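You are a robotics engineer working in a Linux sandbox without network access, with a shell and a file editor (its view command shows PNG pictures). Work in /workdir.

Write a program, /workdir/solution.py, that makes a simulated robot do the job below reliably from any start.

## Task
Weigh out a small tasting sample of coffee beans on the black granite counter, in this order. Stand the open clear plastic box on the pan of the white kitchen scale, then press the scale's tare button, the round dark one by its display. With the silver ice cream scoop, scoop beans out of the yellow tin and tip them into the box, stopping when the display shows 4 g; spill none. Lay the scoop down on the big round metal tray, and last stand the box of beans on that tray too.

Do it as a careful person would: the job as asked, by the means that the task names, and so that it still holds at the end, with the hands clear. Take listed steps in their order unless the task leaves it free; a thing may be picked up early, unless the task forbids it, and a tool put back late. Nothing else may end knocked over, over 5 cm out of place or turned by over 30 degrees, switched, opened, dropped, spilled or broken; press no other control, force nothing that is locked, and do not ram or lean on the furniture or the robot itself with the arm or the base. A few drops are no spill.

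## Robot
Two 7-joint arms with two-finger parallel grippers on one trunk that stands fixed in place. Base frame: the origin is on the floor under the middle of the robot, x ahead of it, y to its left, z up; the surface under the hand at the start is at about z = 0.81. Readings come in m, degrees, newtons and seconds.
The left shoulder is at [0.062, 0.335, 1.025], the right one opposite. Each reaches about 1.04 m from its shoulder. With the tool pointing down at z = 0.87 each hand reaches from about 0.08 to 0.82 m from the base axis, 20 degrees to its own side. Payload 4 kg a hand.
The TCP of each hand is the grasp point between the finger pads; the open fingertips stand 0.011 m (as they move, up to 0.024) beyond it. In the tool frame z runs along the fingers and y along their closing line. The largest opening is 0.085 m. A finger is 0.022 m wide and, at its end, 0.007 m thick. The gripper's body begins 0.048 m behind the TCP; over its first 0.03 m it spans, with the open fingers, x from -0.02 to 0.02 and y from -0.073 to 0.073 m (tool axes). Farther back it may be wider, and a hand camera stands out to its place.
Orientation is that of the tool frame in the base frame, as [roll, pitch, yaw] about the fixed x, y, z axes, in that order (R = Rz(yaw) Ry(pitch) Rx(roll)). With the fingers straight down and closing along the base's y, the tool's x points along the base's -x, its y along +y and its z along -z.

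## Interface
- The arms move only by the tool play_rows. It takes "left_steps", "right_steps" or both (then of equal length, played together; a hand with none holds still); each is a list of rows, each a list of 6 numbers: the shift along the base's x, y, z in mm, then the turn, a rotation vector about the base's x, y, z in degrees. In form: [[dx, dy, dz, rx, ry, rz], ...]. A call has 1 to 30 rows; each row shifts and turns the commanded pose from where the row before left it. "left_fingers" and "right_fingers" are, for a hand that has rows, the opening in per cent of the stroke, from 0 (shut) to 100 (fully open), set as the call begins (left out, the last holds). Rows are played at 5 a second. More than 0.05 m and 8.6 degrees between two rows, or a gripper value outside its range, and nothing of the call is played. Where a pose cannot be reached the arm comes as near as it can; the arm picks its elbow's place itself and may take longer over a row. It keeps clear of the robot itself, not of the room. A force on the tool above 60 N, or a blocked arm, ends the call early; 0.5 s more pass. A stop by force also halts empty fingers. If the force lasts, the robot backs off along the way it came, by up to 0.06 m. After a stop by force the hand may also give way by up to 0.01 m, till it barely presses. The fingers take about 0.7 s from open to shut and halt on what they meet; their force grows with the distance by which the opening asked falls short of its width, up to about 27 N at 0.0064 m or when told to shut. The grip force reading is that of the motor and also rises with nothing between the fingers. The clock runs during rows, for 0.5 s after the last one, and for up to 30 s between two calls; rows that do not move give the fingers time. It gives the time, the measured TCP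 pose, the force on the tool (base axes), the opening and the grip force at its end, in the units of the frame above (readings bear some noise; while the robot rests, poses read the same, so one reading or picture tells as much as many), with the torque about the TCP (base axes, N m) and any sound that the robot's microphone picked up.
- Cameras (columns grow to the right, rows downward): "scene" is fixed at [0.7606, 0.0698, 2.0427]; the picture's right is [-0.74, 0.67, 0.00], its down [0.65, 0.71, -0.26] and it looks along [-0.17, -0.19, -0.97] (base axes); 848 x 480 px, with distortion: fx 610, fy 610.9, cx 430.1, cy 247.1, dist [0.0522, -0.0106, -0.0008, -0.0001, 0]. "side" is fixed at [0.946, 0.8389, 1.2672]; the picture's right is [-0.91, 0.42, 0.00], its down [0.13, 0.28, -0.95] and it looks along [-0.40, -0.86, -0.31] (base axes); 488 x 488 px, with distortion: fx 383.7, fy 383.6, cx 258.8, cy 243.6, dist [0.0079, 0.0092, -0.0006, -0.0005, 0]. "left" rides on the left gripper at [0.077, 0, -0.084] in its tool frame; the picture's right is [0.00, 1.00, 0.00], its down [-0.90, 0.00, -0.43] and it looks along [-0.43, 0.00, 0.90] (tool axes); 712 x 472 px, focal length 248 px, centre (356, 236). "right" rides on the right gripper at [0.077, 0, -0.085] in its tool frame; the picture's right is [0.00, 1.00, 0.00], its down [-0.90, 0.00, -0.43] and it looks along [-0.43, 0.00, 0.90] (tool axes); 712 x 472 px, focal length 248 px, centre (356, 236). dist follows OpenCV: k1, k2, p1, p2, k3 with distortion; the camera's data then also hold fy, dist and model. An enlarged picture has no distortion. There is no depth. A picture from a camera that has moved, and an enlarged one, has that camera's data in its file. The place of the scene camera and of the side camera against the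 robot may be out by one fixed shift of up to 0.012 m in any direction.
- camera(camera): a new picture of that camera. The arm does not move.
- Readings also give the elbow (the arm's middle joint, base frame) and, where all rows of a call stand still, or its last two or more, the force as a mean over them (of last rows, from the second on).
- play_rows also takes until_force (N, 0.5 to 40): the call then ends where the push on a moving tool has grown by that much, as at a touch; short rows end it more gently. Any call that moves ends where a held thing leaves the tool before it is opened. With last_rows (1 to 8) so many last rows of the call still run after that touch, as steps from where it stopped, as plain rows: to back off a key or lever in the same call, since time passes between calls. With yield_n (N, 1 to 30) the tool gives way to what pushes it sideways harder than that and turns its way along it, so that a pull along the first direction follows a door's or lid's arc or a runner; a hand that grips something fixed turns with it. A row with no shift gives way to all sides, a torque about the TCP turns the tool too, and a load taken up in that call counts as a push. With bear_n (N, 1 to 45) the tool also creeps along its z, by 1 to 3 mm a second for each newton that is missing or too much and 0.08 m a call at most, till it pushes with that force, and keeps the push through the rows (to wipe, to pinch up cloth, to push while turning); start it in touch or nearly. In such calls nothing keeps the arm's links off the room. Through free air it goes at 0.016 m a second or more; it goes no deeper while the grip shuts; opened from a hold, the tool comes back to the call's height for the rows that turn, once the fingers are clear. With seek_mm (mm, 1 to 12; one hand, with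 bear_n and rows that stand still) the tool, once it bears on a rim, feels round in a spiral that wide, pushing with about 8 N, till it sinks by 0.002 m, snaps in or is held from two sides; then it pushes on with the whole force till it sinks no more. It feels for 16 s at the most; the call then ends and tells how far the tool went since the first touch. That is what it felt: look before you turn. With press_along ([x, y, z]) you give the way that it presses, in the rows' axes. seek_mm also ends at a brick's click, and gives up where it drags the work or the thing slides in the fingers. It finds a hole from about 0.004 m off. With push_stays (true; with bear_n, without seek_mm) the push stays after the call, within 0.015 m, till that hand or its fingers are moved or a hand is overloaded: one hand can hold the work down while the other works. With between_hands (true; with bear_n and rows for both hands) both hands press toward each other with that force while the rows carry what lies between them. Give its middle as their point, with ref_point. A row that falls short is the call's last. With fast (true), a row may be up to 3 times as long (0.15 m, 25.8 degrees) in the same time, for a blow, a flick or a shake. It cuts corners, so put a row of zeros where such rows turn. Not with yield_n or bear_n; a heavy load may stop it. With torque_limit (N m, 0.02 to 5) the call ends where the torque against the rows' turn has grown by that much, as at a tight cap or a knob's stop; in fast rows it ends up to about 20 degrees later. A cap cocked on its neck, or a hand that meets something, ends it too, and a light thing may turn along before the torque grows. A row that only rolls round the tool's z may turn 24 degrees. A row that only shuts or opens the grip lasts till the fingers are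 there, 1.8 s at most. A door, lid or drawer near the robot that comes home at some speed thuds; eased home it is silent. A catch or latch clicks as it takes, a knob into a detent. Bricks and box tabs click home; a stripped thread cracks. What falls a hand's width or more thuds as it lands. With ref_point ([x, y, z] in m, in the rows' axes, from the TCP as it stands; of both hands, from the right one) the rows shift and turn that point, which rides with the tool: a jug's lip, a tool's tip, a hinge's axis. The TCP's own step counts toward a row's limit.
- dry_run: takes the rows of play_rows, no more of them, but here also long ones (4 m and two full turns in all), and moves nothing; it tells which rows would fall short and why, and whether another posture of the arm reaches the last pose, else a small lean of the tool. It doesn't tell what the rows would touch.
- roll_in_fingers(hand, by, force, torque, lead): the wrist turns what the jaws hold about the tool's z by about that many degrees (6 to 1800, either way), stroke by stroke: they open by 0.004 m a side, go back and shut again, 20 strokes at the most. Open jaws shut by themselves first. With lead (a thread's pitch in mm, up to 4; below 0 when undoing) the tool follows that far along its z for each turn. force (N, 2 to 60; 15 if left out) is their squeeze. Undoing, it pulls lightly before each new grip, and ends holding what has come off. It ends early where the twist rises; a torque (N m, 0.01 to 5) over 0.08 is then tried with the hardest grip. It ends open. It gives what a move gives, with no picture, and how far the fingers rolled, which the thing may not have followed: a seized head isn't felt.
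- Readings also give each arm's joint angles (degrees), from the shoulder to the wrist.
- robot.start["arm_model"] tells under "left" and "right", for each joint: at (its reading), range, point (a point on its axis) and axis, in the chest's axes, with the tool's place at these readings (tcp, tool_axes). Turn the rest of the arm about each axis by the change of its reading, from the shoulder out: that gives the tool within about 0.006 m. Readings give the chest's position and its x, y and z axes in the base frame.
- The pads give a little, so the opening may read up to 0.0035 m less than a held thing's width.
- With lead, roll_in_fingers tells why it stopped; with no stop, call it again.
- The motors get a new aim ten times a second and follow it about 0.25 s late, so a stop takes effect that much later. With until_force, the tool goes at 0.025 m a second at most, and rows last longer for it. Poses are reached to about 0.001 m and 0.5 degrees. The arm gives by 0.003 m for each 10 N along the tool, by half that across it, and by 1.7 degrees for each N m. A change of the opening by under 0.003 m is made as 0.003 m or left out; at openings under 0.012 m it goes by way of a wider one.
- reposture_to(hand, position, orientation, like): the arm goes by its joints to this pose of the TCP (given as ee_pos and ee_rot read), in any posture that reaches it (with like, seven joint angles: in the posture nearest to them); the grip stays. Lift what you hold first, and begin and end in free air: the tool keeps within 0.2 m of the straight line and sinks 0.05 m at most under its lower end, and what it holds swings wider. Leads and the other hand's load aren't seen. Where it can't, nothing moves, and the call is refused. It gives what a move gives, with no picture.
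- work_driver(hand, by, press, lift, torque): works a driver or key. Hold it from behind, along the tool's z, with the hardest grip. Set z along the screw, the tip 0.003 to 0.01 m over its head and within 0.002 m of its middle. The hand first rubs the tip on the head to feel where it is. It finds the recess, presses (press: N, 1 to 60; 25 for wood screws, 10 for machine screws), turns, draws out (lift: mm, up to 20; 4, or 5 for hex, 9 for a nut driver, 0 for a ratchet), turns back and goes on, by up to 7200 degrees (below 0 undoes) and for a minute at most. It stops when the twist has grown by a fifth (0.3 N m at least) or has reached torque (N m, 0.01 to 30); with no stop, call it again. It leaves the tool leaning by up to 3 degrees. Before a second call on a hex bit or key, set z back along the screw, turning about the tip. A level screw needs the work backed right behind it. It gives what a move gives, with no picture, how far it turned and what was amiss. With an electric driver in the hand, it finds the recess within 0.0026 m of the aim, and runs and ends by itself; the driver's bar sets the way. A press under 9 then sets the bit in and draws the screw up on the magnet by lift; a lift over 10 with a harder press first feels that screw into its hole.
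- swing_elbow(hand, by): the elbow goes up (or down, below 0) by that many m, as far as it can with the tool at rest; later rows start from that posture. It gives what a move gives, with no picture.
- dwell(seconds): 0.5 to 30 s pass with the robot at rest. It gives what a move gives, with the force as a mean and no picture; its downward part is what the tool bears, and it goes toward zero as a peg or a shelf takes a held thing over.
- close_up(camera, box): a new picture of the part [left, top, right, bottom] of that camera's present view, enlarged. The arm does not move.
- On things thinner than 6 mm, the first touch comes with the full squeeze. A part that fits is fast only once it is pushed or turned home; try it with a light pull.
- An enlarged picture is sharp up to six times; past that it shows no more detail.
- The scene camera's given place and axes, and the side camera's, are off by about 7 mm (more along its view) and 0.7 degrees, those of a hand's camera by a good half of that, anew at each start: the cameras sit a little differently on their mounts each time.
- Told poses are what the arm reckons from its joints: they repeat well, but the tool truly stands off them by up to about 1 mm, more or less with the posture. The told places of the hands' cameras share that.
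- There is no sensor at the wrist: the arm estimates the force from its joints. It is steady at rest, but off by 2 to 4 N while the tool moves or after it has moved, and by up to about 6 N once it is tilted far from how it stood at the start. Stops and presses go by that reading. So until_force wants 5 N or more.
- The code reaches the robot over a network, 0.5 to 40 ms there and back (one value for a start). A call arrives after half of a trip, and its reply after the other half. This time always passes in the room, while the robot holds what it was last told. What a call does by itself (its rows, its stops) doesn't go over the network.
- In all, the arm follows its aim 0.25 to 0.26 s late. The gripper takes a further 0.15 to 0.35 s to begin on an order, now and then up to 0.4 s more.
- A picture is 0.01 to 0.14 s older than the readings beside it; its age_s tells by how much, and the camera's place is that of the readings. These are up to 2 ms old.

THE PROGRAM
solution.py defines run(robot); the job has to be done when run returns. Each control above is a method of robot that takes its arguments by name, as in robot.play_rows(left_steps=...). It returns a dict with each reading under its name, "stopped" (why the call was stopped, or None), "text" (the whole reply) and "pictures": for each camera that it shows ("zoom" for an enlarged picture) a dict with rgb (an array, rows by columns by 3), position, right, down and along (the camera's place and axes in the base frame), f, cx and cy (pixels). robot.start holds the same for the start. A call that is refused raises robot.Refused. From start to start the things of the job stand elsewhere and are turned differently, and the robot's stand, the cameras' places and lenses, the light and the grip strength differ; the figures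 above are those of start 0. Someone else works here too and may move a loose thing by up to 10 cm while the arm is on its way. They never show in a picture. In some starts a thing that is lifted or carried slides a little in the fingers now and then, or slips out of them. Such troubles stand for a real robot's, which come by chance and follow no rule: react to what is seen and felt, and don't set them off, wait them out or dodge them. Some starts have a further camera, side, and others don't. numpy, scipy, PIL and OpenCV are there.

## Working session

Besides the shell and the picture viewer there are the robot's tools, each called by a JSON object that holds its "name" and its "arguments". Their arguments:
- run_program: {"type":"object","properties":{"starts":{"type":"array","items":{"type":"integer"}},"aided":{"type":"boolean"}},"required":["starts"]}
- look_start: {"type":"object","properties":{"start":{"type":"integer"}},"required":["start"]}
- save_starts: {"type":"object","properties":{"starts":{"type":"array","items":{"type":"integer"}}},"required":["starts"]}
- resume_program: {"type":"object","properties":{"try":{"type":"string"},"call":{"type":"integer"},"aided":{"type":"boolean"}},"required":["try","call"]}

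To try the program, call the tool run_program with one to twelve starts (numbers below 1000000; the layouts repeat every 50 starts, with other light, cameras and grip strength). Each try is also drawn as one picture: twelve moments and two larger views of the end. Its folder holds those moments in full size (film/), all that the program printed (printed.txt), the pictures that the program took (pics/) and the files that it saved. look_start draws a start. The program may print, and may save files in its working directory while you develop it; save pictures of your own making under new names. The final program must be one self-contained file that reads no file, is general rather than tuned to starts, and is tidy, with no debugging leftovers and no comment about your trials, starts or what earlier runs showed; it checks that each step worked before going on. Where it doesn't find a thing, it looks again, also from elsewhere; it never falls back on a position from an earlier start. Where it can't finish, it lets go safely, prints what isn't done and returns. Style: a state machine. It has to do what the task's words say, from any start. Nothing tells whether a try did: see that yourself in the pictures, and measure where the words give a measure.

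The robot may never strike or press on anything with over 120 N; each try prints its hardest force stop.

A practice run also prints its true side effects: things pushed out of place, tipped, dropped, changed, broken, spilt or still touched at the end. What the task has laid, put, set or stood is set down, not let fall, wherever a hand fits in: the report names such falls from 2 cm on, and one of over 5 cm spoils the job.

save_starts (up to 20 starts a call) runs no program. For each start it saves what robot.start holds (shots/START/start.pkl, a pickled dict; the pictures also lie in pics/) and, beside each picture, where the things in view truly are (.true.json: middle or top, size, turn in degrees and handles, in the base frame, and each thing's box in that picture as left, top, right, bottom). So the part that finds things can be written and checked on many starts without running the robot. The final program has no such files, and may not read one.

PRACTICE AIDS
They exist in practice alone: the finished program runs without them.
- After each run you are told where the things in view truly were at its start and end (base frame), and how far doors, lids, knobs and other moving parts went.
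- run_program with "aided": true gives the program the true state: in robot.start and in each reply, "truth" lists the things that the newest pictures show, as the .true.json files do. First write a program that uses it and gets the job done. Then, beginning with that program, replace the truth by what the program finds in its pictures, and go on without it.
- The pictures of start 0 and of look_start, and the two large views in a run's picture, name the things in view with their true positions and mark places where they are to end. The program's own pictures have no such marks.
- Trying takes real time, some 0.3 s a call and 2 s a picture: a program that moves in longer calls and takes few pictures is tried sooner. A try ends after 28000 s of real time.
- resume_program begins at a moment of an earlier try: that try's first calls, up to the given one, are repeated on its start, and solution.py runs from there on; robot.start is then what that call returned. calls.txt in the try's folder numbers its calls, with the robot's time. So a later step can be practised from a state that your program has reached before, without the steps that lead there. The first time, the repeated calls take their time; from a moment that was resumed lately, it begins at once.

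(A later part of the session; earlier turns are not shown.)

{"name": "run_program", "arguments": {"starts": [1,3,8,12], "aided": true}}

```text
start 1: the program ran to its end; ended at 202 s after 131 calls; force stops 0; side effects: none; picture: runs/014_start1/film.png
truly, at the start (base frame, m): food box middle [0.5, -0.056, 0.84], turned -90.0 degrees; kitchen scale pan top [0.638, 0.144, 0.828], turned -90.0 degrees; kitchen scale tare button middle [0.534, 0.089, 0.829], slid to -0.0 (shut 0.0, open 0.002); ice cream scoop middle [0.483, 0.375, 0.823], turned 133.0 degrees; coffee bean tin middle [0.813, 0.205, 0.852], turned 34.0 degrees; serving tray middle [0.829, -0.202, 0.819], turned 161.0 degrees; lid middle [0.48, -0.256, 0.818], turned -90.0 degrees; kitchen scale middle [0.62, 0.144, 0.819], turned -90.0 degrees
truly, at the end (base frame, m): food box middle [0.648, 0.145, 0.858], turned -90.0 degrees; kitchen scale pan top [0.638, 0.144, 0.828], turned -90.0 degrees; kitchen scale tare button middle [0.534, 0.089, 0.829], slid to -0.0 (shut 0.0, open 0.002); ice cream scoop middle [0.483, 0.375, 0.823], turned 133.0 degrees; coffee bean tin middle [0.613, 0.379, 0.852], turned 33.0 degrees; serving tray middle [0.829, -0.202, 0.819], turned 161.0 degrees
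truly, parts that move: kitchen scale tare button slides from 0 (shut) to 2 (open) mm: -0 at the start, -0 to 1.5 on the way, -0 at the end
.201 0) err [1.7 1.3] yaw 0.0
[106 162s]   spot box fixed (0.584 0.145 90) err [-64.1   0.1] yaw 0.4
[106 162s]   spot tin fixed (0.608 0.379 -0) err [-2.2 -0.3] yaw 0.0
[106 162s]   spot scoop fixed (0.481 0.373 133) err [-2.  -1.8] yaw 0.3
[106 162s]   spot lid fixed (0.483 -0.254 90) err [3.1 2.1] yaw 0.4
[106 162s]   spot mug fixed NOT SEEN
[106 162s] STATE turn_scoop cpu 31.8
[107 166s]   go left [511 347 887] off 1.2 mm 0.4 w 50.8 q [-27  26 -13 115 -32  33  89]
[108 166s]   spot scoop hand NOT SEEN
[109 168s]   go left [ 452  432 1035] off 1.3 mm 0.5 w 50.8 q [-25  13  -6  94  -7  71  82]
[110 168s]   spot scoop hand (0.484 0.376 133) err [1.1 1.1] yaw 0.5
[111 170s]   go left [512 347 887] off 0.7 mm 0.2 w 50.8 q [-27  26 -13 115 -32  32  89]
[112 170s]   spot scoop hand NOT SEEN
[113 173s]   go left [ 452  432 1035] off 1.1 mm 0.1 w 50.8 q [-25  13  -6  94  -7  71  82]
[114 173s]   spot scoop hand (0.484 0.376 133) err [0.9 0.6] yaw 0.2
[115 175s]   go left [511 346 887] off 0.7 mm 0.1 w 50.8 q [-27  26 -13 114 -32  33  88]
[116 175s]   spot scoop hand NOT SEEN
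[117 177s]   go left [ 452  431 1035] off 1.1 mm 0.4 w 50.8 q [-25  13  -6  94  -7  71  82]
[118 177s]   spot scoop hand (0.484 0.376 133) err [0.9 1. ] yaw 0.4
[119 179s]   go left [511 347 887] off 1.0 mm 0.3 w 50.8 q [-27  26 -13 114 -31  33  88]
[120 179s]   spot scoop hand NOT SEEN
[121 181s]   go left [ 452  432 1035] off 0.8 mm 0.3 w 50.8 q [-26  13  -6  94  -7  71  82]
[122 181s]   spot scoop hand (0.484 0.376 133) err [0.6 0.7] yaw 0.4
turn_scoop: the scoop cannot be seen well enough to take it
[122 181s] STATE give_up cpu 36.8
[122 181s] STATE empty_scoop cpu 36.8
[122 181s] STATE return_tin cpu 36.8
[123 184s]   go left [ 280  710 1070] off 0.8 mm 0.1 w 50.8 q [-46  18  20  81  -6  82  36]
[124 190s]   go right [572 407 935] off 5.0 mm 0.4 w 30.0 q [ 41  68 -49  39  57  40 -16]
[125 190s]   spot tin hand (0.616 0.380 -0) err [5.7 0.6] yaw 0.0
[126 190s]   go right [578 401 925] off 2.9 mm 0.4 w 30.0 q [ 40  70 -50  40  56  39 -15]
[127 193s]   feel right short 1.1 [3.3, -1.1, 1.0]
[128 195s]   fingers right 0 w 12.5
[129 196s]   fingers right 35 w 29.5
[130 197s]   go right [579 401 934] off 0.6 mm 0.2 w 29.5 q [ 40  69 -51  39  57  41 -15]
give_up: the fingers missed the tin
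[131 202s]   go right [ 280 -710 1070] off 0.9 mm 0.2 w 29.3 q [-62  18  -3  81   1  82  30] FORECAST OFF [ 5  0  7  0 -2  0  2]
Not done: weigh out 4 g; lay the scoop on the tray; stand the box on the tray

start 3: the program ran to its end; ended at 186 s after 113 calls; force stops 0; side effects: none; picture: runs/014_start3/film.png
truly, at the start (base frame, m): food box middle [0.41, -0.152, 0.84], turned -42.0 degrees; kitchen scale pan top [0.667, 0.0, 0.828], turned -90.0 degrees; kitchen scale tare button middle [0.563, -0.055, 0.829], slid to -0.0 (shut 0.0, open 0.002); ice cream scoop middle [0.673, 0.379, 0.823], turned 127.0 degrees; coffee bean tin middle [0.507, 0.388, 0.852], turned 51.0 degrees; serving tray middle [0.876, -0.364, 0.819], turned -80.0 degrees; kitchen scale middle [0.649, 0.0, 0.819], turned -90.0 degrees; lid middle [0.509, -0.4, 0.818], turned -90.0 degrees
truly, at the end (base frame, m): food box middle [0.678, 0.0, 0.858], turned 90.0 degrees; kitchen scale pan top [0.667, 0.0, 0.828], turned -90.0 degrees; kitchen scale tare button middle [0.563, -0.055, 0.829], slid to -0.0 (shut 0.0, open 0.002); ice cream scoop middle [0.673, 0.379, 0.823], turned 127.0 degrees; coffee bean tin middle [0.507, 0.388, 0.852], turned 51.0 degrees; serving tray middle [0.876, -0.364, 0.819], turned -80.0 degrees
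truly, parts that move: kitchen scale tare button slides from 0 (shut) to 2 (open) mm: -0 at the start, -0 to 1.5 on the way, -0 at the end
8 -0. ] yaw 0.3
[91 160s]   go left [699 347 884] off 3.8 mm 0.2 w 51.3 q [-12  56 -27  51  23  77  43]
[92 160s]   spot scoop hand NOT SEEN
[93 162s]   go left [ 643  435 1035] off 3.8 mm 0.1 w 51.3 q [-28  43 -34  53  15  86  62]
[94 162s]   spot scoop hand (0.675 0.379 127) err [ 1.7 -0.5] yaw 0.4
turn_scoop: the scoop cannot be seen well enough to take it
[94 162s] STATE recover cpu 31.4
[95 165s]   go left [ 280  710 1070] off 0.9 mm 0.5 w 51.3 q [-67  18 -10  80   3  82  28]
[96 165s]   spot scale fixed (0.650 -0.001 0) err [ 1.1 -0.7] yaw 0.4
[96 165s]   spot tray fixed (0.877 -0.365 0) err [ 0.5 -0.7] yaw 0.0
[96 165s]   spot box fixed (0.596 0.017 -90) err [-82.1  17.1] yaw 0.2
[96 165s]   spot tin fixed (0.508 0.386 -0) err [ 1.  -2.5] yaw 0.0
[96 165s]   spot scoop fixed (0.673 0.376 127) err [ 0.3 -2.6] yaw -0.1
[96 165s]   spot lid fixed (0.512 -0.400 90) err [2.8 0.3] yaw 0.0
[96 165s]   spot mug fixed (0.840 0.460 0) err [11. 25.] yaw 0.0
[96 165s] STATE turn_scoop cpu 32.7
[97 169s]   go left [699 347 884] off 3.2 mm 0.4 w 51.3 q [-13  56 -32  52  27  77  41]
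[98 169s]   spot scoop hand NOT SEEN
[99 172s]   go left [ 643  434 1035] off 3.3 mm 0.2 w 51.3 q [-30  44 -39  53  19  87  60]
[100 172s]   spot scoop hand (0.675 0.379 127) err [ 1.6 -0.2] yaw 0.3
[101 174s]   go left [699 347 884] off 3.3 mm 0.1 w 51.3 q [-13  57 -31  51  26  78  41]
[102 174s]   spot scoop hand NOT SEEN
[103 175s]   go left [ 642  435 1035] off 2.9 mm 0.3 w 51.3 q [-30  44 -40  53  20  87  60]
[104 175s]   spot scoop hand (0.675 0.378 127) err [ 1.6 -0.7] yaw 0.2
[105 177s]   go left [699 346 884] off 3.3 mm 0.3 w 51.3 q [-13  56 -31  51  26  78  41]
[106 177s]   spot scoop hand NOT SEEN
[107 179s]   go left [ 642  434 1035] off 3.1 mm 0.5 w 51.3 q [-30  44 -40  53  19  87  60]
[108 179s]   spot scoop hand (0.675 0.379 127) err [ 2.2 -0.4] yaw 0.4
[109 181s]   go left [700 347 884] off 2.9 mm 0.5 w 51.3 q [-13  57 -32  50  27  79  41]
[110 181s]   spot scoop hand NOT SEEN
[111 184s]   go left [ 643  434 1035] off 3.3 mm 0.2 w 51.3 q [-30  44 -39  53  19  87  60]
[112 184s]   spot scoop hand (0.675 0.378 127) err [ 1.8 -0.8] yaw 0.3
turn_scoop: the scoop cannot be seen well enough to take it
[112 184s] STATE give_up cpu 38.5
[112 184s] STATE empty_scoop cpu 38.5
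[112 184s] STATE return_tin cpu 38.5
[113 186s]   go left [ 280  710 1070] off 1.3 mm 0.4 w 51.3 q [-73  19 -18  80   6  82  24]
Not done: weigh out 4 g; lay the scoop on the tray; stand the box on the tray

start 8: the program ran to its end; ended at 407 s after 265 calls; force stops 0; side effects: none; picture: runs/014_start8/film.png
truly, at the start (base frame, m): food box middle [0.457, -0.311, 0.84], turned -167.0 degrees; kitchen scale pan top [0.588, -0.15, 0.828], turned -90.0 degrees; kitchen scale tare button middle [0.484, -0.205, 0.829], slid to -0.0 (shut 0.0, open 0.002); ice cream scoop middle [0.411, 0.283, 0.823], turned 26.0 degrees; coffee bean tin middle [0.63, 0.286, 0.852], turned 33.0 degrees; serving tray middle [0.779, -0.526, 0.819], turned -81.0 degrees; kitchen scale middle [0.57, -0.15, 0.819], turned -90.0 degrees; enamel mug middle [0.75, 0.285, 0.848], turned -90.0 degrees; lid middle [0.43, -0.55, 0.818], turned -90.0 degrees
truly, at the end (base frame, m): food box middle [0.598, -0.149, 0.858], turned 90.0 degrees; kitchen scale pan top [0.588, -0.15, 0.828], turned -90.0 degrees; kitchen scale tare button middle [0.484, -0.205, 0.829], slid to -0.0 (shut 0.0, open 0.002); ice cream scoop middle [0.688, -0.524, 0.827], turned -81.0 degrees; coffee bean tin middle [0.634, 0.275, 0.852], turned 29.0 degrees; serving tray middle [0.779, -0.526, 0.819], turned -81.0 degrees; lid middle [0.43, -0.55, 0.818], turned -90.0 degrees
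truly, parts that move: kitchen scale tare button slides from 0 (shut) to 2 (open) mm: -0 at the start, -0 to 1.5 on the way, -0 at the end; counter linen top drawer slides from 0 (shut) to 424 (open) mm: 0 at the start, 0 to 0 on the way, 0 at the end; counter linen middle drawer slides from 0 (shut) to 424 (open) mm: 0 at the start, 0 to 0 on the way, 0 at the end
56  35]
box_to_tray: the fingers missed the box
[246 373s] STATE recover cpu 29.6
[247 376s]   go right [ 280 -710 1070] off 1.5 mm 0.1 w 34.0 q [-70  18 -15  80   5  82  26]
[248 376s]   spot scale fixed (0.569 -0.150 0) err [-0.5 -0.1] yaw 0.3
[248 376s]   spot tray fixed (0.780 -0.526 -0) err [1. 0.] yaw 0.0
[248 376s]   spot box fixed (0.524 -0.136 -90) err [-74.2  13.1] yaw -0.0
[248 376s]   spot tin fixed (0.633 0.274 0) err [-1.3 -1.2] yaw 0.0
[248 376s]   spot scoop fixed NOT SEEN
[248 376s]   spot lid fixed (0.435 -0.544 90) err [4.5 6.1] yaw -0.2
[248 376s]   spot mug fixed NOT SEEN
[248 376s] STATE box_to_tray cpu 31.2
[249 381s]   go right [ 482 -136  931] off 1.5 mm 0.3 w 34.0 q [ -6  32 -50  98  34  58  34]
[250 381s]   spot box hand (0.510 -0.143 -90) err [-88.4   6.3] yaw 0.3
[251 383s]   go right [ 468 -143  921] off 1.0 mm 0.3 w 34.0 q [ -7  31 -50 103  34  55  33]
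[252 385s]   feel right short 0.2 [-1.2, -0.5, -0.1]
[253 386s]   fingers right 0 w 0.0
[254 387s]   fingers right 40 w 34.0
[255 388s]   go right [ 467 -143  931] off 0.8 mm 0.1 w 34.0 q [ -7  30 -50 101  33  56  35]
box_to_tray: the fingers missed the box
[255 388s] STATE recover cpu 31.8
[256 391s]   go right [ 280 -710 1070] off 1.4 mm 0.1 w 34.0 q [-72  19 -16  80   5  82  25]
[257 391s]   spot scale fixed (0.569 -0.150 0) err [-0.5 -0.1] yaw 0.3
[257 391s]   spot tray fixed (0.780 -0.526 -0) err [ 1. -0.] yaw 0.0
[257 391s]   spot box fixed (0.524 -0.136 -90) err [-74.2  13.1] yaw -0.0
[257 391s]   spot tin fixed (0.633 0.274 0) err [-1.3 -1.1] yaw 0.0
[257 391s]   spot scoop fixed NOT SEEN
[257 391s]   spot lid fixed (0.434 -0.544 90) err [4.5 6.1] yaw -0.1
[257 391s]   spot mug fixed NOT SEEN
[257 391s] STATE box_to_tray cpu 33.4
[258 396s]   go right [ 482 -136  931] off 1.5 mm 0.4 w 34.0 q [ -7  32 -50  99  34  58  34]
[259 396s]   spot box hand (0.509 -0.144 -90) err [-88.9   5.5] yaw 0.5
[260 398s]   go right [ 467 -144  921] off 1.5 mm 0.4 w 34.0 q [ -7  32 -50 102  35  55  33]
[261 400s]   feel right short 0.9 [-1.5, -0.8, -1.1]
[262 401s]   fingers right 0 w 0.0
[263 403s]   fingers right 40 w 34.0
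[264 404s]   go right [ 468 -144  930] off 0.9 mm 0.1 w 34.0 q [ -8  30 -50 102  33  56  35]
box_to_tray: the fingers missed the box
[264 404s] STATE give_up cpu 34.0
[264 404s] STATE empty_scoop cpu 34.0
[264 404s] STATE return_tin cpu 34.0
[265 407s]   go right [ 280 -710 1070] off 1.3 mm 0.4 w 34.0 q [-72  19 -18  80   5  82  25]
Not done: stand the box on the tray

start 12: the program ran to its end; ended at 355 s after 231 calls; force stops 0; side effects: none; picture: runs/014_start12/film.png
truly, at the start (base frame, m): food box middle [0.395, -0.289, 0.84], turned -3.0 degrees; kitchen scale pan top [0.588, -0.042, 0.828], turned -90.0 degrees; kitchen scale tare button middle [0.484, -0.097, 0.829], slid to -0.0 (shut 0.0, open 0.002); ice cream scoop middle [0.413, 0.245, 0.823], turned -123.0 degrees; coffee bean tin middle [0.79, 0.212, 0.852], turned -102.0 degrees; serving tray middle [0.791, -0.445, 0.819], turned -157.0 degrees; lid middle [0.43, -0.442, 0.818], turned -90.0 degrees; kitchen scale middle [0.57, -0.042, 0.819], turned -90.0 degrees
truly, at the end (base frame, m): food box middle [0.598, -0.043, 0.858], turned -90.0 degrees; kitchen scale pan top [0.588, -0.042, 0.828], turned -90.0 degrees; kitchen scale tare button middle [0.484, -0.097, 0.829], slid to -0.0 (shut 0.0, open 0.002); ice cream scoop middle [0.7, -0.469, 0.827], turned -60.0 degrees; coffee bean tin middle [0.787, 0.213, 0.852], turned -91.0 degrees; serving tray middle [0.791, -0.445, 0.819], turned -157.0 degrees; lid middle [0.43, -0.442, 0.818], turned -90.0 degrees
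truly, parts that move: kitchen scale tare button slides from 0 (shut) to 2 (open) mm: -0 at the start, -0 to 1.5 on the way, -0 at the end; counter linen top drawer slides from 0 (shut) to 424 (open) mm: 0 at the start, 0 to 0 on the way, 0 at the end; counter linen middle drawer slides from 0 (shut) to 424 (open) mm: 0 at the start, 0 to 0 on the way, 0 at the end
  spot mug fixed (0.730 0.375 0) err [-20. -18.] yaw 0.0
[212 322s] STATE box_to_tray cpu 25.9
[213 327s]   go right [472 -38 931] off 0.9 mm 0.2 w 34.0 q [ 20  32 -28  90  23  58  34]
[214 327s]   spot box hand (0.598 -0.043 90) err [0.4 0.3] yaw -0.1
[215 330s]   go right [556 -43 931] off 1.5 mm 0.2 w 34.0 q [ 18  40 -27  75  23  64  42]
[216 330s]   spot box hand (0.563 -0.005 0) err [-35.5  38.2] yaw -90.0
[217 333s]   go right [563 -47 931] off 0.9 mm 0.1 w 34.0 q [ 32  39  11  72 -14  67 -18] FORECAST OFF [ 11  -1  21   1 -15   1  11]
[218 333s]   spot box hand (0.597 -0.043 90) err [-0.8 -0.3] yaw -0.2
[219 335s]   go right [555 -43 931] off 1.4 mm 0.5 w 34.0 q [ 21  38 -19  76  18  62  46] FORECAST OFF [ -8   1 -14   0  10   1  -7]
[220 335s]   spot box hand (0.562 -0.005 0) err [-36.   37.8] yaw -89.9
box_to_tray: the box cannot be seen well enough to take it
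[220 335s] STATE recover cpu 27.9
[221 338s]   go right [ 280 -710 1070] off 2.4 mm 0.4 w 34.0 q [-43  18  25  81  -8  82  38]
[222 338s]   spot scale fixed (0.571 -0.043 0) err [ 0.6 -0.7] yaw 0.2
[222 338s]   spot tray fixed (0.791 -0.447 0) err [-0.5 -1.5] yaw 0.0
[222 338s]   spot box fixed (0.514 -0.038 90) err [-84.4   4.7] yaw -0.1
[222 338s]   spot tin fixed (0.787 0.212 -0) err [ 0.2 -0.5] yaw 0.0
[222 338s]   spot scoop fixed NOT SEEN
[222 338s]   spot lid fixed (0.431 -0.442 89) err [1.4 0.3] yaw -0.9
[222 338s]   spot mug fixed NOT SEEN
[222 338s] STATE box_to_tray cpu 29.4
[223 344s]   go right [472 -38 931] off 1.1 mm 0.1 w 34.0 q [ 23  31 -23  90  19  57  38]
[224 344s]   spot box hand (0.598 -0.043 90) err [0.4 0.2] yaw -0.1
[225 346s]   go right [556 -43 931] off 1.1 mm 0.3 w 34.0 q [ 20  39 -22  76  20  63  44]
[226 346s]   spot box hand (0.562 -0.005 0) err [-35.7  38. ] yaw -89.8
[227 349s]   go right [562 -47 931] off 1.5 mm 0.3 w 34.0 q [ 32  39  12  72 -15  67 -18] FORECAST OFF [  9   0  17   0 -12   1   8]
[228 349s]   spot box hand (0.597 -0.043 90) err [-0.5 -0.2] yaw -0.2
[229 351s]   go right [555 -43 931] off 0.4 mm 0.3 w 34.0 q [ 22  38 -18  76  17  63  47] FORECAST OFF [ -7   1 -14  -1  10   2  -7]
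[230 351s]   spot box hand (0.562 -0.005 0) err [-35.7  37.8] yaw -89.9
box_to_tray: the box cannot be seen well enough to take it
[230 351s] STATE give_up cpu 31.4
[230 351s] STATE empty_scoop cpu 31.4
[230 351s] STATE return_tin cpu 31.4
[231 355s]   go right [ 280 -710 1070] off 1.9 mm 0.1 w 34.0 q [-42  18  25  81  -8  82  37]
Not done: stand the box on the tray
```

```bash
cd /workdir; sed -n 1,330p runs/014_start8/printed.txt | cut -c1-170
```

```text
[0 0s] STATE survey cpu 0.3
[1 6s]   reposture left [-60.2  17.8   0.   80.5  -0.2  81.7  30.4] [-62.   17.8  -2.7  80.6   0.8  81.6  29.4]
[2 15s]   reposture right [-61.2  18.   -1.8  80.4   0.8  81.8  29.4] [-62.   17.8  -2.7  80.7   0.8  81.6  29.3]
[3 15s]   spot scale fixed (0.569 -0.150 -1) err [-1.1  0.4] yaw -0.5
[3 15s]   spot tray fixed (0.772 -0.533 -0) err [-6.8 -7.2] yaw 0.0
[3 15s]   spot box fixed (0.453 -0.312 12) err [-3.6 -0.8] yaw -1.0
[3 15s]   spot tin fixed (0.634 0.292 0) err [3.9 5.7] yaw 0.0
[3 15s]   spot scoop fixed (0.413 0.291 25) err [2.4 7.6] yaw -1.1
[3 15s]   spot lid fixed (0.424 -0.554 90) err [-6.4 -3.8] yaw -0.3
[3 15s]   spot mug fixed NOT SEEN
[4 21s]   go left [ 468  323 1135] off 0.8 mm 0.4 w 85.3 q [-27   9 -30  82   1  83  28]
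[5 21s]   spot mug hand (0.720 0.310 0) err [-30.  25.] yaw 0.0
[6 23s]   go left [ 280  710 1070] off 1.6 mm 0.7 w 85.3 q [-62  18  -2  80   0  82  29]
[8 27s]   go left [ 537  -94 1003] off 2.4 mm 0.3 w 85.3 q [ 26  48 -40  51  28  81   5]
[10 29s]   go left [ 561 -117 1012] off 1.1 mm 0.3 w 85.3 q [ 27  51 -52  48  48  84  88]
[12 33s]   go left [ 457 -182  973] off 0.9 mm 0.2 w 85.3 q [ 94  64  88  64 -49  78 -60] FORECAST OFF [ 35  20  99   2 -85   6  48]
[14 41s]   reposture left [-61.   18.   -1.2  80.3   0.3  82.   30. ] [-62.   17.8  -2.7  80.6   0.8  81.6  29.4]
[15 44s]   go right [ 537 -205 1003] off 1.1 mm 0.3 w 85.3 q [-12  28 -35  84  11  67  37]
[17 46s]   go right [ 513 -117 1003] off 0.6 mm 0.5 w 85.3 q [ 53  27  37  84 -10  68 -47] FORECAST OFF [ 31   2  48   2 -23  -1  20]
[19 49s]   go right [ 601  -94 1003] off 1.3 mm 0.3 w 85.3 q [  42   52   52   44  -33  101 -128]
[20 49s]   mount scene 1 [ 0.3 -0.7 16.8] [0.01, -0.01, -0.62]
[20 49s]   mount right 3 [ 1.9 -0.1 -1.1] [-0.1, 0.17, -0.07]
[20 49s]   mount left 3 [ 2.   1.2 -3.3] [0.01, 0.03, 0.42]
[20 49s]   mount side 0 [0. 0. 0.] [0.0, 0.0, 0.0]
[20 49s]   scale [-0.5  0.6] rms [0.24, 0.56, 0.78, 1.43, 0.25, 0.18, 0.34]
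[21 53s]   go right [ 280 -710 1070] off 1.1 mm 0.3 w 85.3 q [-91  24 -48  79  18  84  14] FORECAST OFF [ -67    2 -102   -3   36    0  -34]
[22 53s]   spot tray fixed (0.780 -0.526 -0) err [ 0.9 -0. ] yaw 0.0
[22 53s]   spot box fixed (0.457 -0.312 13) err [ 0.  -0.6] yaw -0.2
[22 53s]   spot tin fixed (0.629 0.285 0) err [-1.2 -1.3] yaw 0.0
[22 53s]   spot scoop fixed (0.409 0.281 25) err [-1.9 -1.6] yaw -0.7
[22 53s]   spot lid fixed (0.433 -0.550 87) err [2.6 0.2] yaw -2.9
[22 53s] STATE box_to_scale cpu 7.2
[23 57s]   go right [ 466 -353  913] off 1.4 mm 0.4 w 34.3 q [-44  35 -55 102  25  60  -6]
[24 57s]   spot box hand (0.456 -0.311 13) err [-1.  -0.4] yaw -0.3
[25 60s]   feel right short 0.9 [-1.2, -1.3, -0.2]
[26 61s]   fingers right 0 w 6.7
[27 62s]   go right [ 466 -353  897] off 0.4 mm 0.0 w 6.7 q [-44  36 -54 104  26  57  -7]
[28 67s]   go right [ 556 -149  897] off 1.0 mm 0.2 w 6.7 q [  11   34  -17   90   16   51 -123]
[29 69s]   feel right short 4.7 [-1.2, -1.4, 4.9]
[30 71s]   fingers right 40 w 34.0
[31 72s]   go right [ 556 -148  930] off 4.5 mm 0.5 w 34.0 q [  11   32  -16   87   14   56 -122]
[32 74s]   go right [ 495 -124 1002] off 0.4 mm 0.2 w 34.0 q [  11   21  -19   91    7   60 -122]
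[33 74s]   spot scale hand (0.569 -0.149 0) err [-0.8  0.7] yaw 0.1
[34 74s]   display 80
[34 74s] STATE tare cpu 8.8
[35 76s]   go right [ 483 -204  905] off 0.6 mm 0.3 w 0.0 q [   9   27  -11   99    6   54 -142]
[36 76s]   spot scale hand (0.568 -0.149 0) err [-1.8  1.3] yaw 0.2
[37 78s]   go right [ 482 -204  863] off 0.9 mm 0.3 w 0.0 q [   9   31  -11  103    8   47 -144]
[38 80s]   stopped stopped in row 9 (right hand): the force on the tool changed by as much as was asked; the 
[39 81s]   go right [ 482 -204  905] off 0.5 mm 0.3 w 0.0 q [   9   27  -11  100    6   53 -142]
[40 83s]   go right [ 526 -132 1004] off 0.6 mm 0.4 w 0.0 q [  11   26  -14   82    2   68 -144]
[41 83s]   spot scale hand (0.569 -0.149 0) err [-0.6  1.2] yaw 0.1
[42 83s]   display 0
[42 83s] STATE fetch_tin cpu 11.1
[42 83s] STATE take_scoop cpu 11.3
[42 83s] STATE turn_scoop cpu 11.4
[43 89s]   go right [373 264 884] off 1.4 mm 0.2 w 50.8 q [ 52  63 -38  39  34  85 -49]
[44 89s]   spot scoop hand (0.409 0.283 25) err [-2.2 -0.1] yaw -0.9
[45 90s]   go right [373 266 874] off 0.9 mm 0.2 w 50.8 q [ 52  64 -38  39  34  84 -50]
[46 92s]   feel right short 1.4 [-0.5, -0.4, -0.7]
[47 94s]   fingers right 0 w 26.7
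[48 95s]   go right [373 266 850] off 1.0 mm 0.2 w 26.7 q [ 51  65 -39  41  35  81 -51]
[49 101s]   go right [498 144 850] off 1.1 mm 0.4 w 26.7 q [  39   58  -21   52   19   72 -137]
[50 102s]   feel right short 4.6 [0.3, -0.9, 3.7]
[51 104s]   fingers right 60 w 50.8
[53 106s]   go right [498 145 884] off 0.9 mm 0.1 w 50.8 q [  40   56  -21   50   17   76 -136]
[53 106s] STATE take_scoop cpu 13.0
[54 111s]   go right [ 280 -710 1070] off 1.5 mm 0.5 w 50.8 q [-51  18  13  81  -4  82  33] FORECAST OFF [ 9  0 13  0 -4  0  3]
[55 114s]   go left [495 159 882] off 0.8 mm 0.1 w 51.3 q [-37  49 -34 115 -60  41 145]
[56 114s]   spot scoop hand (0.506 0.104 -80) err [-0.1  0.5] yaw -0.4
[57 118s]   feel left short 1.4 [-3.3, 0.1, 1.9]
[58 119s]   fingers left 0 w 26.7
[59 120s]   go left [497 160 955] off 1.0 mm 0.2 w 26.7 q [-37  39 -34 113 -56  50 134]
[60 120s]   grip lean 63.5 [-52.    1.5  22.4] err [-2.4  4.3 -4. ]
[60 120s] STATE dig cpu 13.7
[61 121s]   go left [497 159 964] off 1.0 mm 0.1 w 26.7 q [-37  38 -34 112 -56  51 132]
[62 124s]   go right [ 522 -226  987] off 0.8 mm 0.3 w 50.8 q [-10  32 -22  78  -4  78  50]
[63 124s]   spot scale hand (0.569 -0.149 0) err [-0.6  0.8] yaw 0.3
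[64 124s]   display 0
[65 127s]   go left [ 580  373 1027] off 0.9 mm 0.4 w 26.7 q [-30  26 -13  84 -25  66  88]
[66 127s]   spot tin hand (0.630 0.285 0) err [-0.3 -1. ] yaw 0.0
[67 130s]   feel left short 1.0 [-1.8, -0.9, -0.1]
[68 130s]   grip lean 58.0 [-52.    1.5  22.4] err [-2.8  1.9  2.8]
[68 130s]   spot tin hand (0.629 0.284 0) err [-0.9 -1.6] yaw 0.0
[69 132s]   go left [607 325 998] off 0.7 mm 0.2 w 26.7 q [ 6 39  1 60  8 87 54]
[70 135s]   go left [599 339 976] off 0.5 mm 0.1 w 26.7 q [-8 32 -6 77 -4 68 65]
[71 135s]   grip lean 58.0 [-52.    1.5  22.4] err [-2.4  0.5  3.6]
[71 135s]   spot tin hand (0.633 0.277 0) err [-1.2 -2.1] yaw 0.0
[72 140s]   go left [584 365 960] off 1.0 mm 0.3 w 26.7 q [-24  30 -12  88 -19  58  84]
[74 141s]   grip lean 57.5 [-52.    1.5  22.4] err [-2.4  1.4  3.3]
[75 143s]   go left [ 584  365 1027] off 1.3 mm 0.4 w 26.7 q [-24  27 -12  81 -18  68  80]
[75 143s] STATE pour cpu 15.5
[76 147s]   go left [ 533  -56 1027] off 0.5 mm 0.3 w 26.7 q [ 31  28 -10  78   0  52  12]
[77 148s]   go left [533 -56 950] off 0.9 mm 0.4 w 26.7 q [31 32 -9 87  0 40 11]
[78 148s]   display 0
[80 150s]   display 0
[82 151s]   display 0
[84 153s]   display 0
[86 154s]   display 0
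[88 155s]   display 0
[90 156s]   display 0
[92 158s]   display 0
[94 159s]   display 0
[96 160s]   display 0
[98 162s]   display 0
[100 163s]   display 0
[102 164s]   display 2
[104 166s]   display 2
[106 167s]   display 2
[108 170s]   display 3
[110 172s]   display 3
[112 173s]   display 3
[114 175s]   display 3
[116 176s]   display 3
[118 178s]   display 3
[120 179s]   display 3
[121 183s]   go left [533 -56 950] off 1.1 mm 0.4 w 26.7 q [ 27  32 -15  87   6  40   8]
[122 184s]   go left [ 533  -56 1027] off 0.5 mm 0.4 w 26.7 q [ 27  28 -16  78   4  52   8]
[123 184s]   display 3
[123 184s] STATE dig cpu 16.4
[124 185s]   go left [ 533  -56 1027] off 0.5 mm 0.1 w 26.7 q [ 27  28 -16  78   4  52   8]
[125 185s]   display 3
[126 190s]   go left [ 584  365 1027] off 0.8 mm 0.3 w 26.7 q [-30  27 -21  80 -13  67  76]
[127 190s]   spot tin hand (0.632 0.279 0) err [-0.4 -1.1] yaw 0.0
[128 193s]   feel left short 0.8 [-0.2, -1.1, 0.1]
[129 193s]   grip lean 58.0 [-52.    1.5  22.4] err [-2.7  1.6  3.7]
[129 193s]   spot tin hand (0.631 0.278 0) err [-0.9 -1.8] yaw 0.0
[130 195s]   go left [609 319 998] off 0.2 mm 0.2 w 26.7 q [ 2 40 -8 59 13 88 50]
[131 198s]   go left [601 333 976] off 1.2 mm 0.1 w 26.7 q [-13  33 -15  76   1  68  60]
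[132 198s]   grip lean 58.0 [-52.    1.5  22.4] err [-1.5  0.5  3.7]
[132 198s]   spot tin hand (0.635 0.272 0) err [-1.3 -2. ] yaw 0.0
[133 203s]   go left [586 360 960] off 0.8 mm 0.3 w 26.7 q [-30  32 -23  88 -12  56  78]
[135 204s]   grip lean 58.0 [-52.    1.5  22.4] err [-2.   1.8  3.2]
[136 206s]   go left [ 586  360 1027] off 0.2 mm 0.1 w 26.7 q [-31  28 -23  80 -12  66  75]
[136 206s] STATE pour cpu 16.9
[137 210s]   go left [ 533  -56 1027] off 0.5 mm 0.1 w 26.7 q [ 26  28 -17  79   5  52   8]
[138 212s]   go left [533 -56 950] off 1.1 mm 0.1 w 26.7 q [ 26  32 -16  87   6  39   8]
[139 212s]   display 3
[141 213s]   display 3
[143 215s]   display 3
[145 216s]   display 3
[147 218s]   display 3
[149 219s]   display 3
[151 221s]   display 3
[153 222s]   display 3
[155 224s]   display 3
[157 226s]   display 3
[159 227s]   display 3
[161 229s]   display 3
[163 230s]   display 3
[165 232s]   display 3
[167 233s]   display 3
[169 235s]   display 3
[171 236s]   display 3
[173 238s]   display 3
[175 240s]   display 4
[176 242s]   go left [533 -56 950] off 0.6 mm 0.1 w 26.7 q [ 27  32 -16  87   6  39   8]
[177 244s]   go left [ 533  -56 1027] off 1.5 mm 0.1 w 26.7 q [ 26  28 -16  79   4  51   8]
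[178 244s]   display 4
[178 244s] STATE empty_scoop cpu 17.6
[179 244s]   go left [ 534  -55 1027] off 0.8 mm 0.0 w 26.7 q [ 26  28 -16  79   4  52   8]
[180 249s]   go left [ 586  360 1027] off 0.7 mm 0.1 w 26.7 q [-30  28 -22  81 -12  66  75]
[181 249s]   spot tin hand (0.634 0.274 0) err [-0.1 -0.6] yaw 0.0
[182 252s]   feel left short 0.8 [-1.5, 0.3, -0.4]
[183 252s]   grip lean 58.0 [-52.    1.5  22.4] err [-2.1  1.7  3.9]
[183 252s]   spot tin hand (0.633 0.273 0) err [-0.7 -2.2] yaw 0.0
[184 252s]   display 4
[185 255s]   go right [ 280 -710 1070] off 1.9 mm 0.4 w 50.8 q [-51  18  13  81  -4  81  34]
[186 259s]   go left [551 271 981] off 0.6 mm 0.7 w 26.7 q [ 87  46  75 127  64   9   9] FORECAST OFF [ 45  20  70   2 -26 -45  19]
[188 264s]   go left [532 274 960] off 1.4 mm 0.4 w 26.7 q [ 35  15  33 113 -12  32   4] FORECAST OFF [ -7  -1 -10  -1   6   0  -6]
[189 268s]   go left [552 295 979] off 1.2 mm 0.3 w 26.7 q [-11  28  24 123 -88  70   9]
[191 272s]   go left [536 300 960] off 0.9 mm 0.2 w 26.7 q [ 26  16  33 113 -28  35  40] FORECAST OFF [ 7  1  9  0 -5  1  5]
[192 273s]   go left [ 536  300 1027] off 1.3 mm 0.1 w 26.7 q [ 30  10  36 105 -19  46  30]
[192 273s] STATE lay_scoop cpu 18.3
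[193 273s]   spot tray fixed (0.780 -0.526 -0) err [0.9 0.1] yaw 0.0
[194 275s]   go left [ 536  301 1026] off 0.8 mm 0.0 w 26.7 q [ 30  11  36 105 -19  46  30]
[196 284s]   go left [ 540 -470  934] off 0.9 mm 0.5 w 26.7 q [ 45  75 -15  24 -40  42  67]
[197 289s]   feel left short 4.2 [-4.0, 0.8, 5.2]
[198 290s]   fingers left 60 w 51.3
[200 293s]   go left [ 540 -470  882] off 0.7 mm 0.1 w 51.3 q [ 44  79 -19  27 -40  37  74]
[202 301s]   reposture left [-60.7  17.7  -0.7  80.7   0.   81.6  30. ] [-62.   17.8  -2.7  80.6   0.8  81.6  29.4]
[203 305s]   go right [ 540 -485  884] off 1.6 mm 0.4 w 50.8 q [-32  38 -23  88  16  58  95]
[204 305s]   spot scoop hand (0.543 -0.516 -88) err [ 3.1 10.1] yaw 2.2
[205 306s]   go right [ 542 -476  874] off 1.3 mm 0.4 w 50.8 q [-31  38 -23  89  17  56  95]
[206 309s]   feel right short 1.5 [-1.6, -0.6, -0.5]
[207 310s]   fingers right 0 w 26.7
[208 312s]   go right [ 542 -474  868] off 1.1 mm 0.1 w 26.7 q [-31  39 -23  89  17  56  95]
[209 314s]   go right [ 679 -473  868] off 1.6 mm 0.3 w 26.7 q [-22  56 -23  55  20  73 103]
[210 316s]   feel right short 1.9 [-1.2, -1.7, 2.0]
[211 317s]   fingers right 60 w 50.8
[212 318s]   go right [ 679 -473  886] off 0.5 mm 0.0 w 50.8 q [-22  54 -23  53  19  75 103]
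[213 318s]   spot scoop hand NOT SEEN
[213 318s] STATE return_tin cpu 21.2
[213 318s] STATE box_to_tray cpu 21.2
[214 321s]   go right [ 640 -149  931] off 1.1 mm 0.4 w 34.0 q [  9  54 -21  45  14  90  67]
[215 321s]   spot box hand NOT SEEN
[216 324s]   go right [ 630 -205 1053] off 0.9 mm 0.3 w 34.0 q [ -2  45 -30  42  13  98 101]
[217 324s]   spot box hand NOT SEEN
[218 327s]   go right [ 280 -710 1070] off 1.5 mm 0.3 w 34.0 q [-54  18   8  81  -2  82  32]
[219 327s]   spot box fixed (0.524 -0.136 -90) err [-74.2  13.1] yaw -0.0
[220 331s]   go right [ 566 -136  931] off 1.1 mm 0.2 w 34.0 q [  6  45 -29  66  17  80  58]
[221 331s]   spot box hand (0.566 -0.107 -180) err [-31.5  42.1] yaw -89.7
[222 334s]   go right [566 -65 931] off 0.7 mm 0.3 w 34.0 q [ 11  51 -46  62  39  85 128]
[223 334s]   spot box hand NOT SEEN
[224 336s]   go right [ 599 -163 1053] off 1.0 mm 0.3 w 34.0 q [ -3  43 -41  50  19  94  92]
[225 336s]   spot box hand NOT SEEN
[226 340s]   go right [ 280 -710 1070] off 0.9 mm 0.5 w 34.0 q [-61  18  -2  81   0  81  30]
[227 340s]   spot box fixed (0.524 -0.136 -90) err [-74.2  13.1] yaw -0.0
[228 344s]   go right [ 566 -136  931] off 1.8 mm 0.2 w 34.0 q [  3  47 -36  66  22  81  54]
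[229 344s]   spot box hand (0.566 -0.107 -180) err [-32.4  41.6] yaw -89.7
box_to_tray: the box cannot be seen well enough to take it
[229 344s] STATE recover cpu 25.5
[230 348s]   go right [ 280 -710 1070] off 1.4 mm 0.3 w 34.0 q [-61  18  -2  80   1  82  29]
[231 348s]   spot scale fixed (0.569 -0.150 0) err [-0.5 -0.1] yaw 0.3
[231 348s]   spot tray fixed (0.780 -0.526 -0) err [1. 0.] yaw 0.0
[231 348s]   spot box fixed (0.524 -0.136 -90) err [-74.2  13.1] yaw -0.0
[231 348s]   spot tin fixed (0.633 0.274 0) err [-1.3 -1.1] yaw 0.0
[231 348s]   spot scoop fixed NOT SEEN
[231 348s]   spot lid fixed (0.434 -0.544 90) err [4.5 6.1] yaw -0.1
[231 348s]   spot mug fixed NOT SEEN
[231 348s] STATE box_to_tray cpu 27.0
[232 353s]   go right [ 566 -136  931] off 0.9 mm 0.4 w 34.0 q [  2  46 -36  66  22  81  54]
[233 353s]   spot box hand (0.566 -0.107 -180) err [-31.8  41.9] yaw -89.6
[234 356s]   go right [566 -65 931] off 0.2 mm 0.4 w 34.0 q [  9  53 -54  63  45  87 125]
[235 356s]   spot box hand NOT SEEN
[236 359s]   go right [ 598 -163 1053] off 1.0 mm 0.3 w 34.0 q [ -5  45 -50  50  25  96  88]
[237 359s]   spot box hand NOT SEEN
[238 362s]   go right [ 280 -710 1070] off 0.6 mm 0.4 w 34.0 q [-70  18 -14  80   4  81  26]
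[239 362s]   spot box fixed (0.524 -0.136 -90) err [-74.2  13.1] yaw -0.0
[240 366s]   go right [ 482 -136  931] off 1.0 mm 0.1 w 34.0 q [ -5  32 -48  98  33  58  35]
[241 366s]   spot box hand (0.509 -0.143 -90) err [-88.5   6. ] yaw 0.5
[242 368s]   go right [ 467 -143  921] off 1.1 mm 0.1 w 34.0 q [ -6  31 -48 102  33  55  35]
[243 370s]   feel right short 1.7 [-0.6, -0.5, 0.6]
[244 371s]   fingers right 0 w 0.0
[245 372s]   fingers right 40 w 34.0
[246 373s]   go right [ 468 -144  930] off 0.6 mm 0.2 w 34.0 q [ -7  30 -49 102  33  56  35]
box_to_tray: the fingers missed the box
[246 373s] STATE recover cpu 29.6
[247 376s]   go right [ 280 -710 1070] off 1.5 mm 0.1 w 34.0 q [-70  18 -15  80   5  82  26]
[248 376s]   spot scale fixed (0.569 -0.150 0) err [-0.5 -0.1] yaw 0.3
[248 376s]   spot tray fixed (0.780 -0.526 -0) err [1. 0.] yaw 0.0
[248 376s]   spot box fixed (0.524 -0.136 -90) err [-74.2  13.1] yaw -0.0
[248 376s]   spot tin fixed (0.633 0.274 0) err [-1.3 -1.2] yaw 0.0
[248 376s]   spot scoop fixed NOT SEEN
[248 376s]   spot lid fixed (0.435 -0.544 90) err [4.5 6.1] yaw -0.2
[248 376s]   spot mug fixed NOT SEEN
[248 376s] STATE box_to_tray cpu 31.2
[249 381s]   go right [ 482 -136  931] off 1.5 mm 0.3 w 34.0 q [ -6  32 -50  98  34  58  34]
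[250 381s]   spot box hand (0.510 -0.143 -90) err [-88.4   6.3] yaw 0.3
[251 383s]   go right [ 468 -143  921] off 1.0 mm 0.3 w 34.0 q [ -7  31 -50 103  34  55  33]
[252 385s]   feel right short 0.2 [-1.2, -0.5, -0.1]
[253 386s]   fingers right 0 w 0.0
[254 387s]   fingers right 40 w 34.0
[255 388s]   go right [ 467 -143  931] off 0.8 mm 0.1 w 34.0 q [ -7  30 -50 101  33  56  35]
box_to_tray: the fingers missed the box
[255 388s] STATE recover cpu 31.8
[256 391s]   go right [ 280 -710 1070] off 1.4 mm 0.1 w 34.0 q [-72  19 -16  80   5  82  25]
[257 391s]   spot scale fixed (0.569 -0.150 0) err [-0.5 -0.1] yaw 0.3
[257 391s]   spot tray fixed (0.780 -0.526 -0) err [ 1. -0.] yaw 0.0
[257 391s]   spot box fixed (0.524 -0.136 -90) err [-74.2  13.1] yaw -0.0
[257 391s]   spot tin fixed (0.633 0.274 0) err [-1.3 -1.1] yaw 0.0
[257 391s]   spot scoop fixed NOT SEEN
[257 391s]   spot lid fixed (0.434 -0.544 90) err [4.5 6.1] yaw -0.1
[257 391s]   spot mug fixed NOT SEEN
[257 391s] STATE box_to_tray cpu 33.4
[258 396s]   go right [ 482 -136  931] off 1.5 mm 0.4 w 34.0 q [ -7  32 -50  99  34  58  34]
[259 396s]   spot box hand (0.509 -0.144 -90) err [-88.9   5.5] yaw 0.5
[260 398s]   go right [ 467 -144  921] off 1.5 mm 0.4 w 34.0 q [ -7  32 -50 102  35  55  33]
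[261 400s]   feel right short 0.9 [-1.5, -0.8, -1.1]
[262 401s]   fingers right 0 w 0.0
[263 403s]   fingers right 40 w 34.0
[264 404s]   go right [ 468 -144  930] off 0.9 mm 0.1 w 34.0 q [ -8  30 -50 102  33  56  35]
box_to_tray: the fingers missed the box
[264 404s] STATE give_up cpu 34.0
[264 404s] STATE empty_scoop cpu 34.0
[264 404s] STATE return_tin cpu 34.0
[265 407s]   go right [ 280 -710 1070] off 1.3 mm 0.4 w 34.0 q [-72  19 -18  80   5  82  25]
Not done: stand the box on the tray
```

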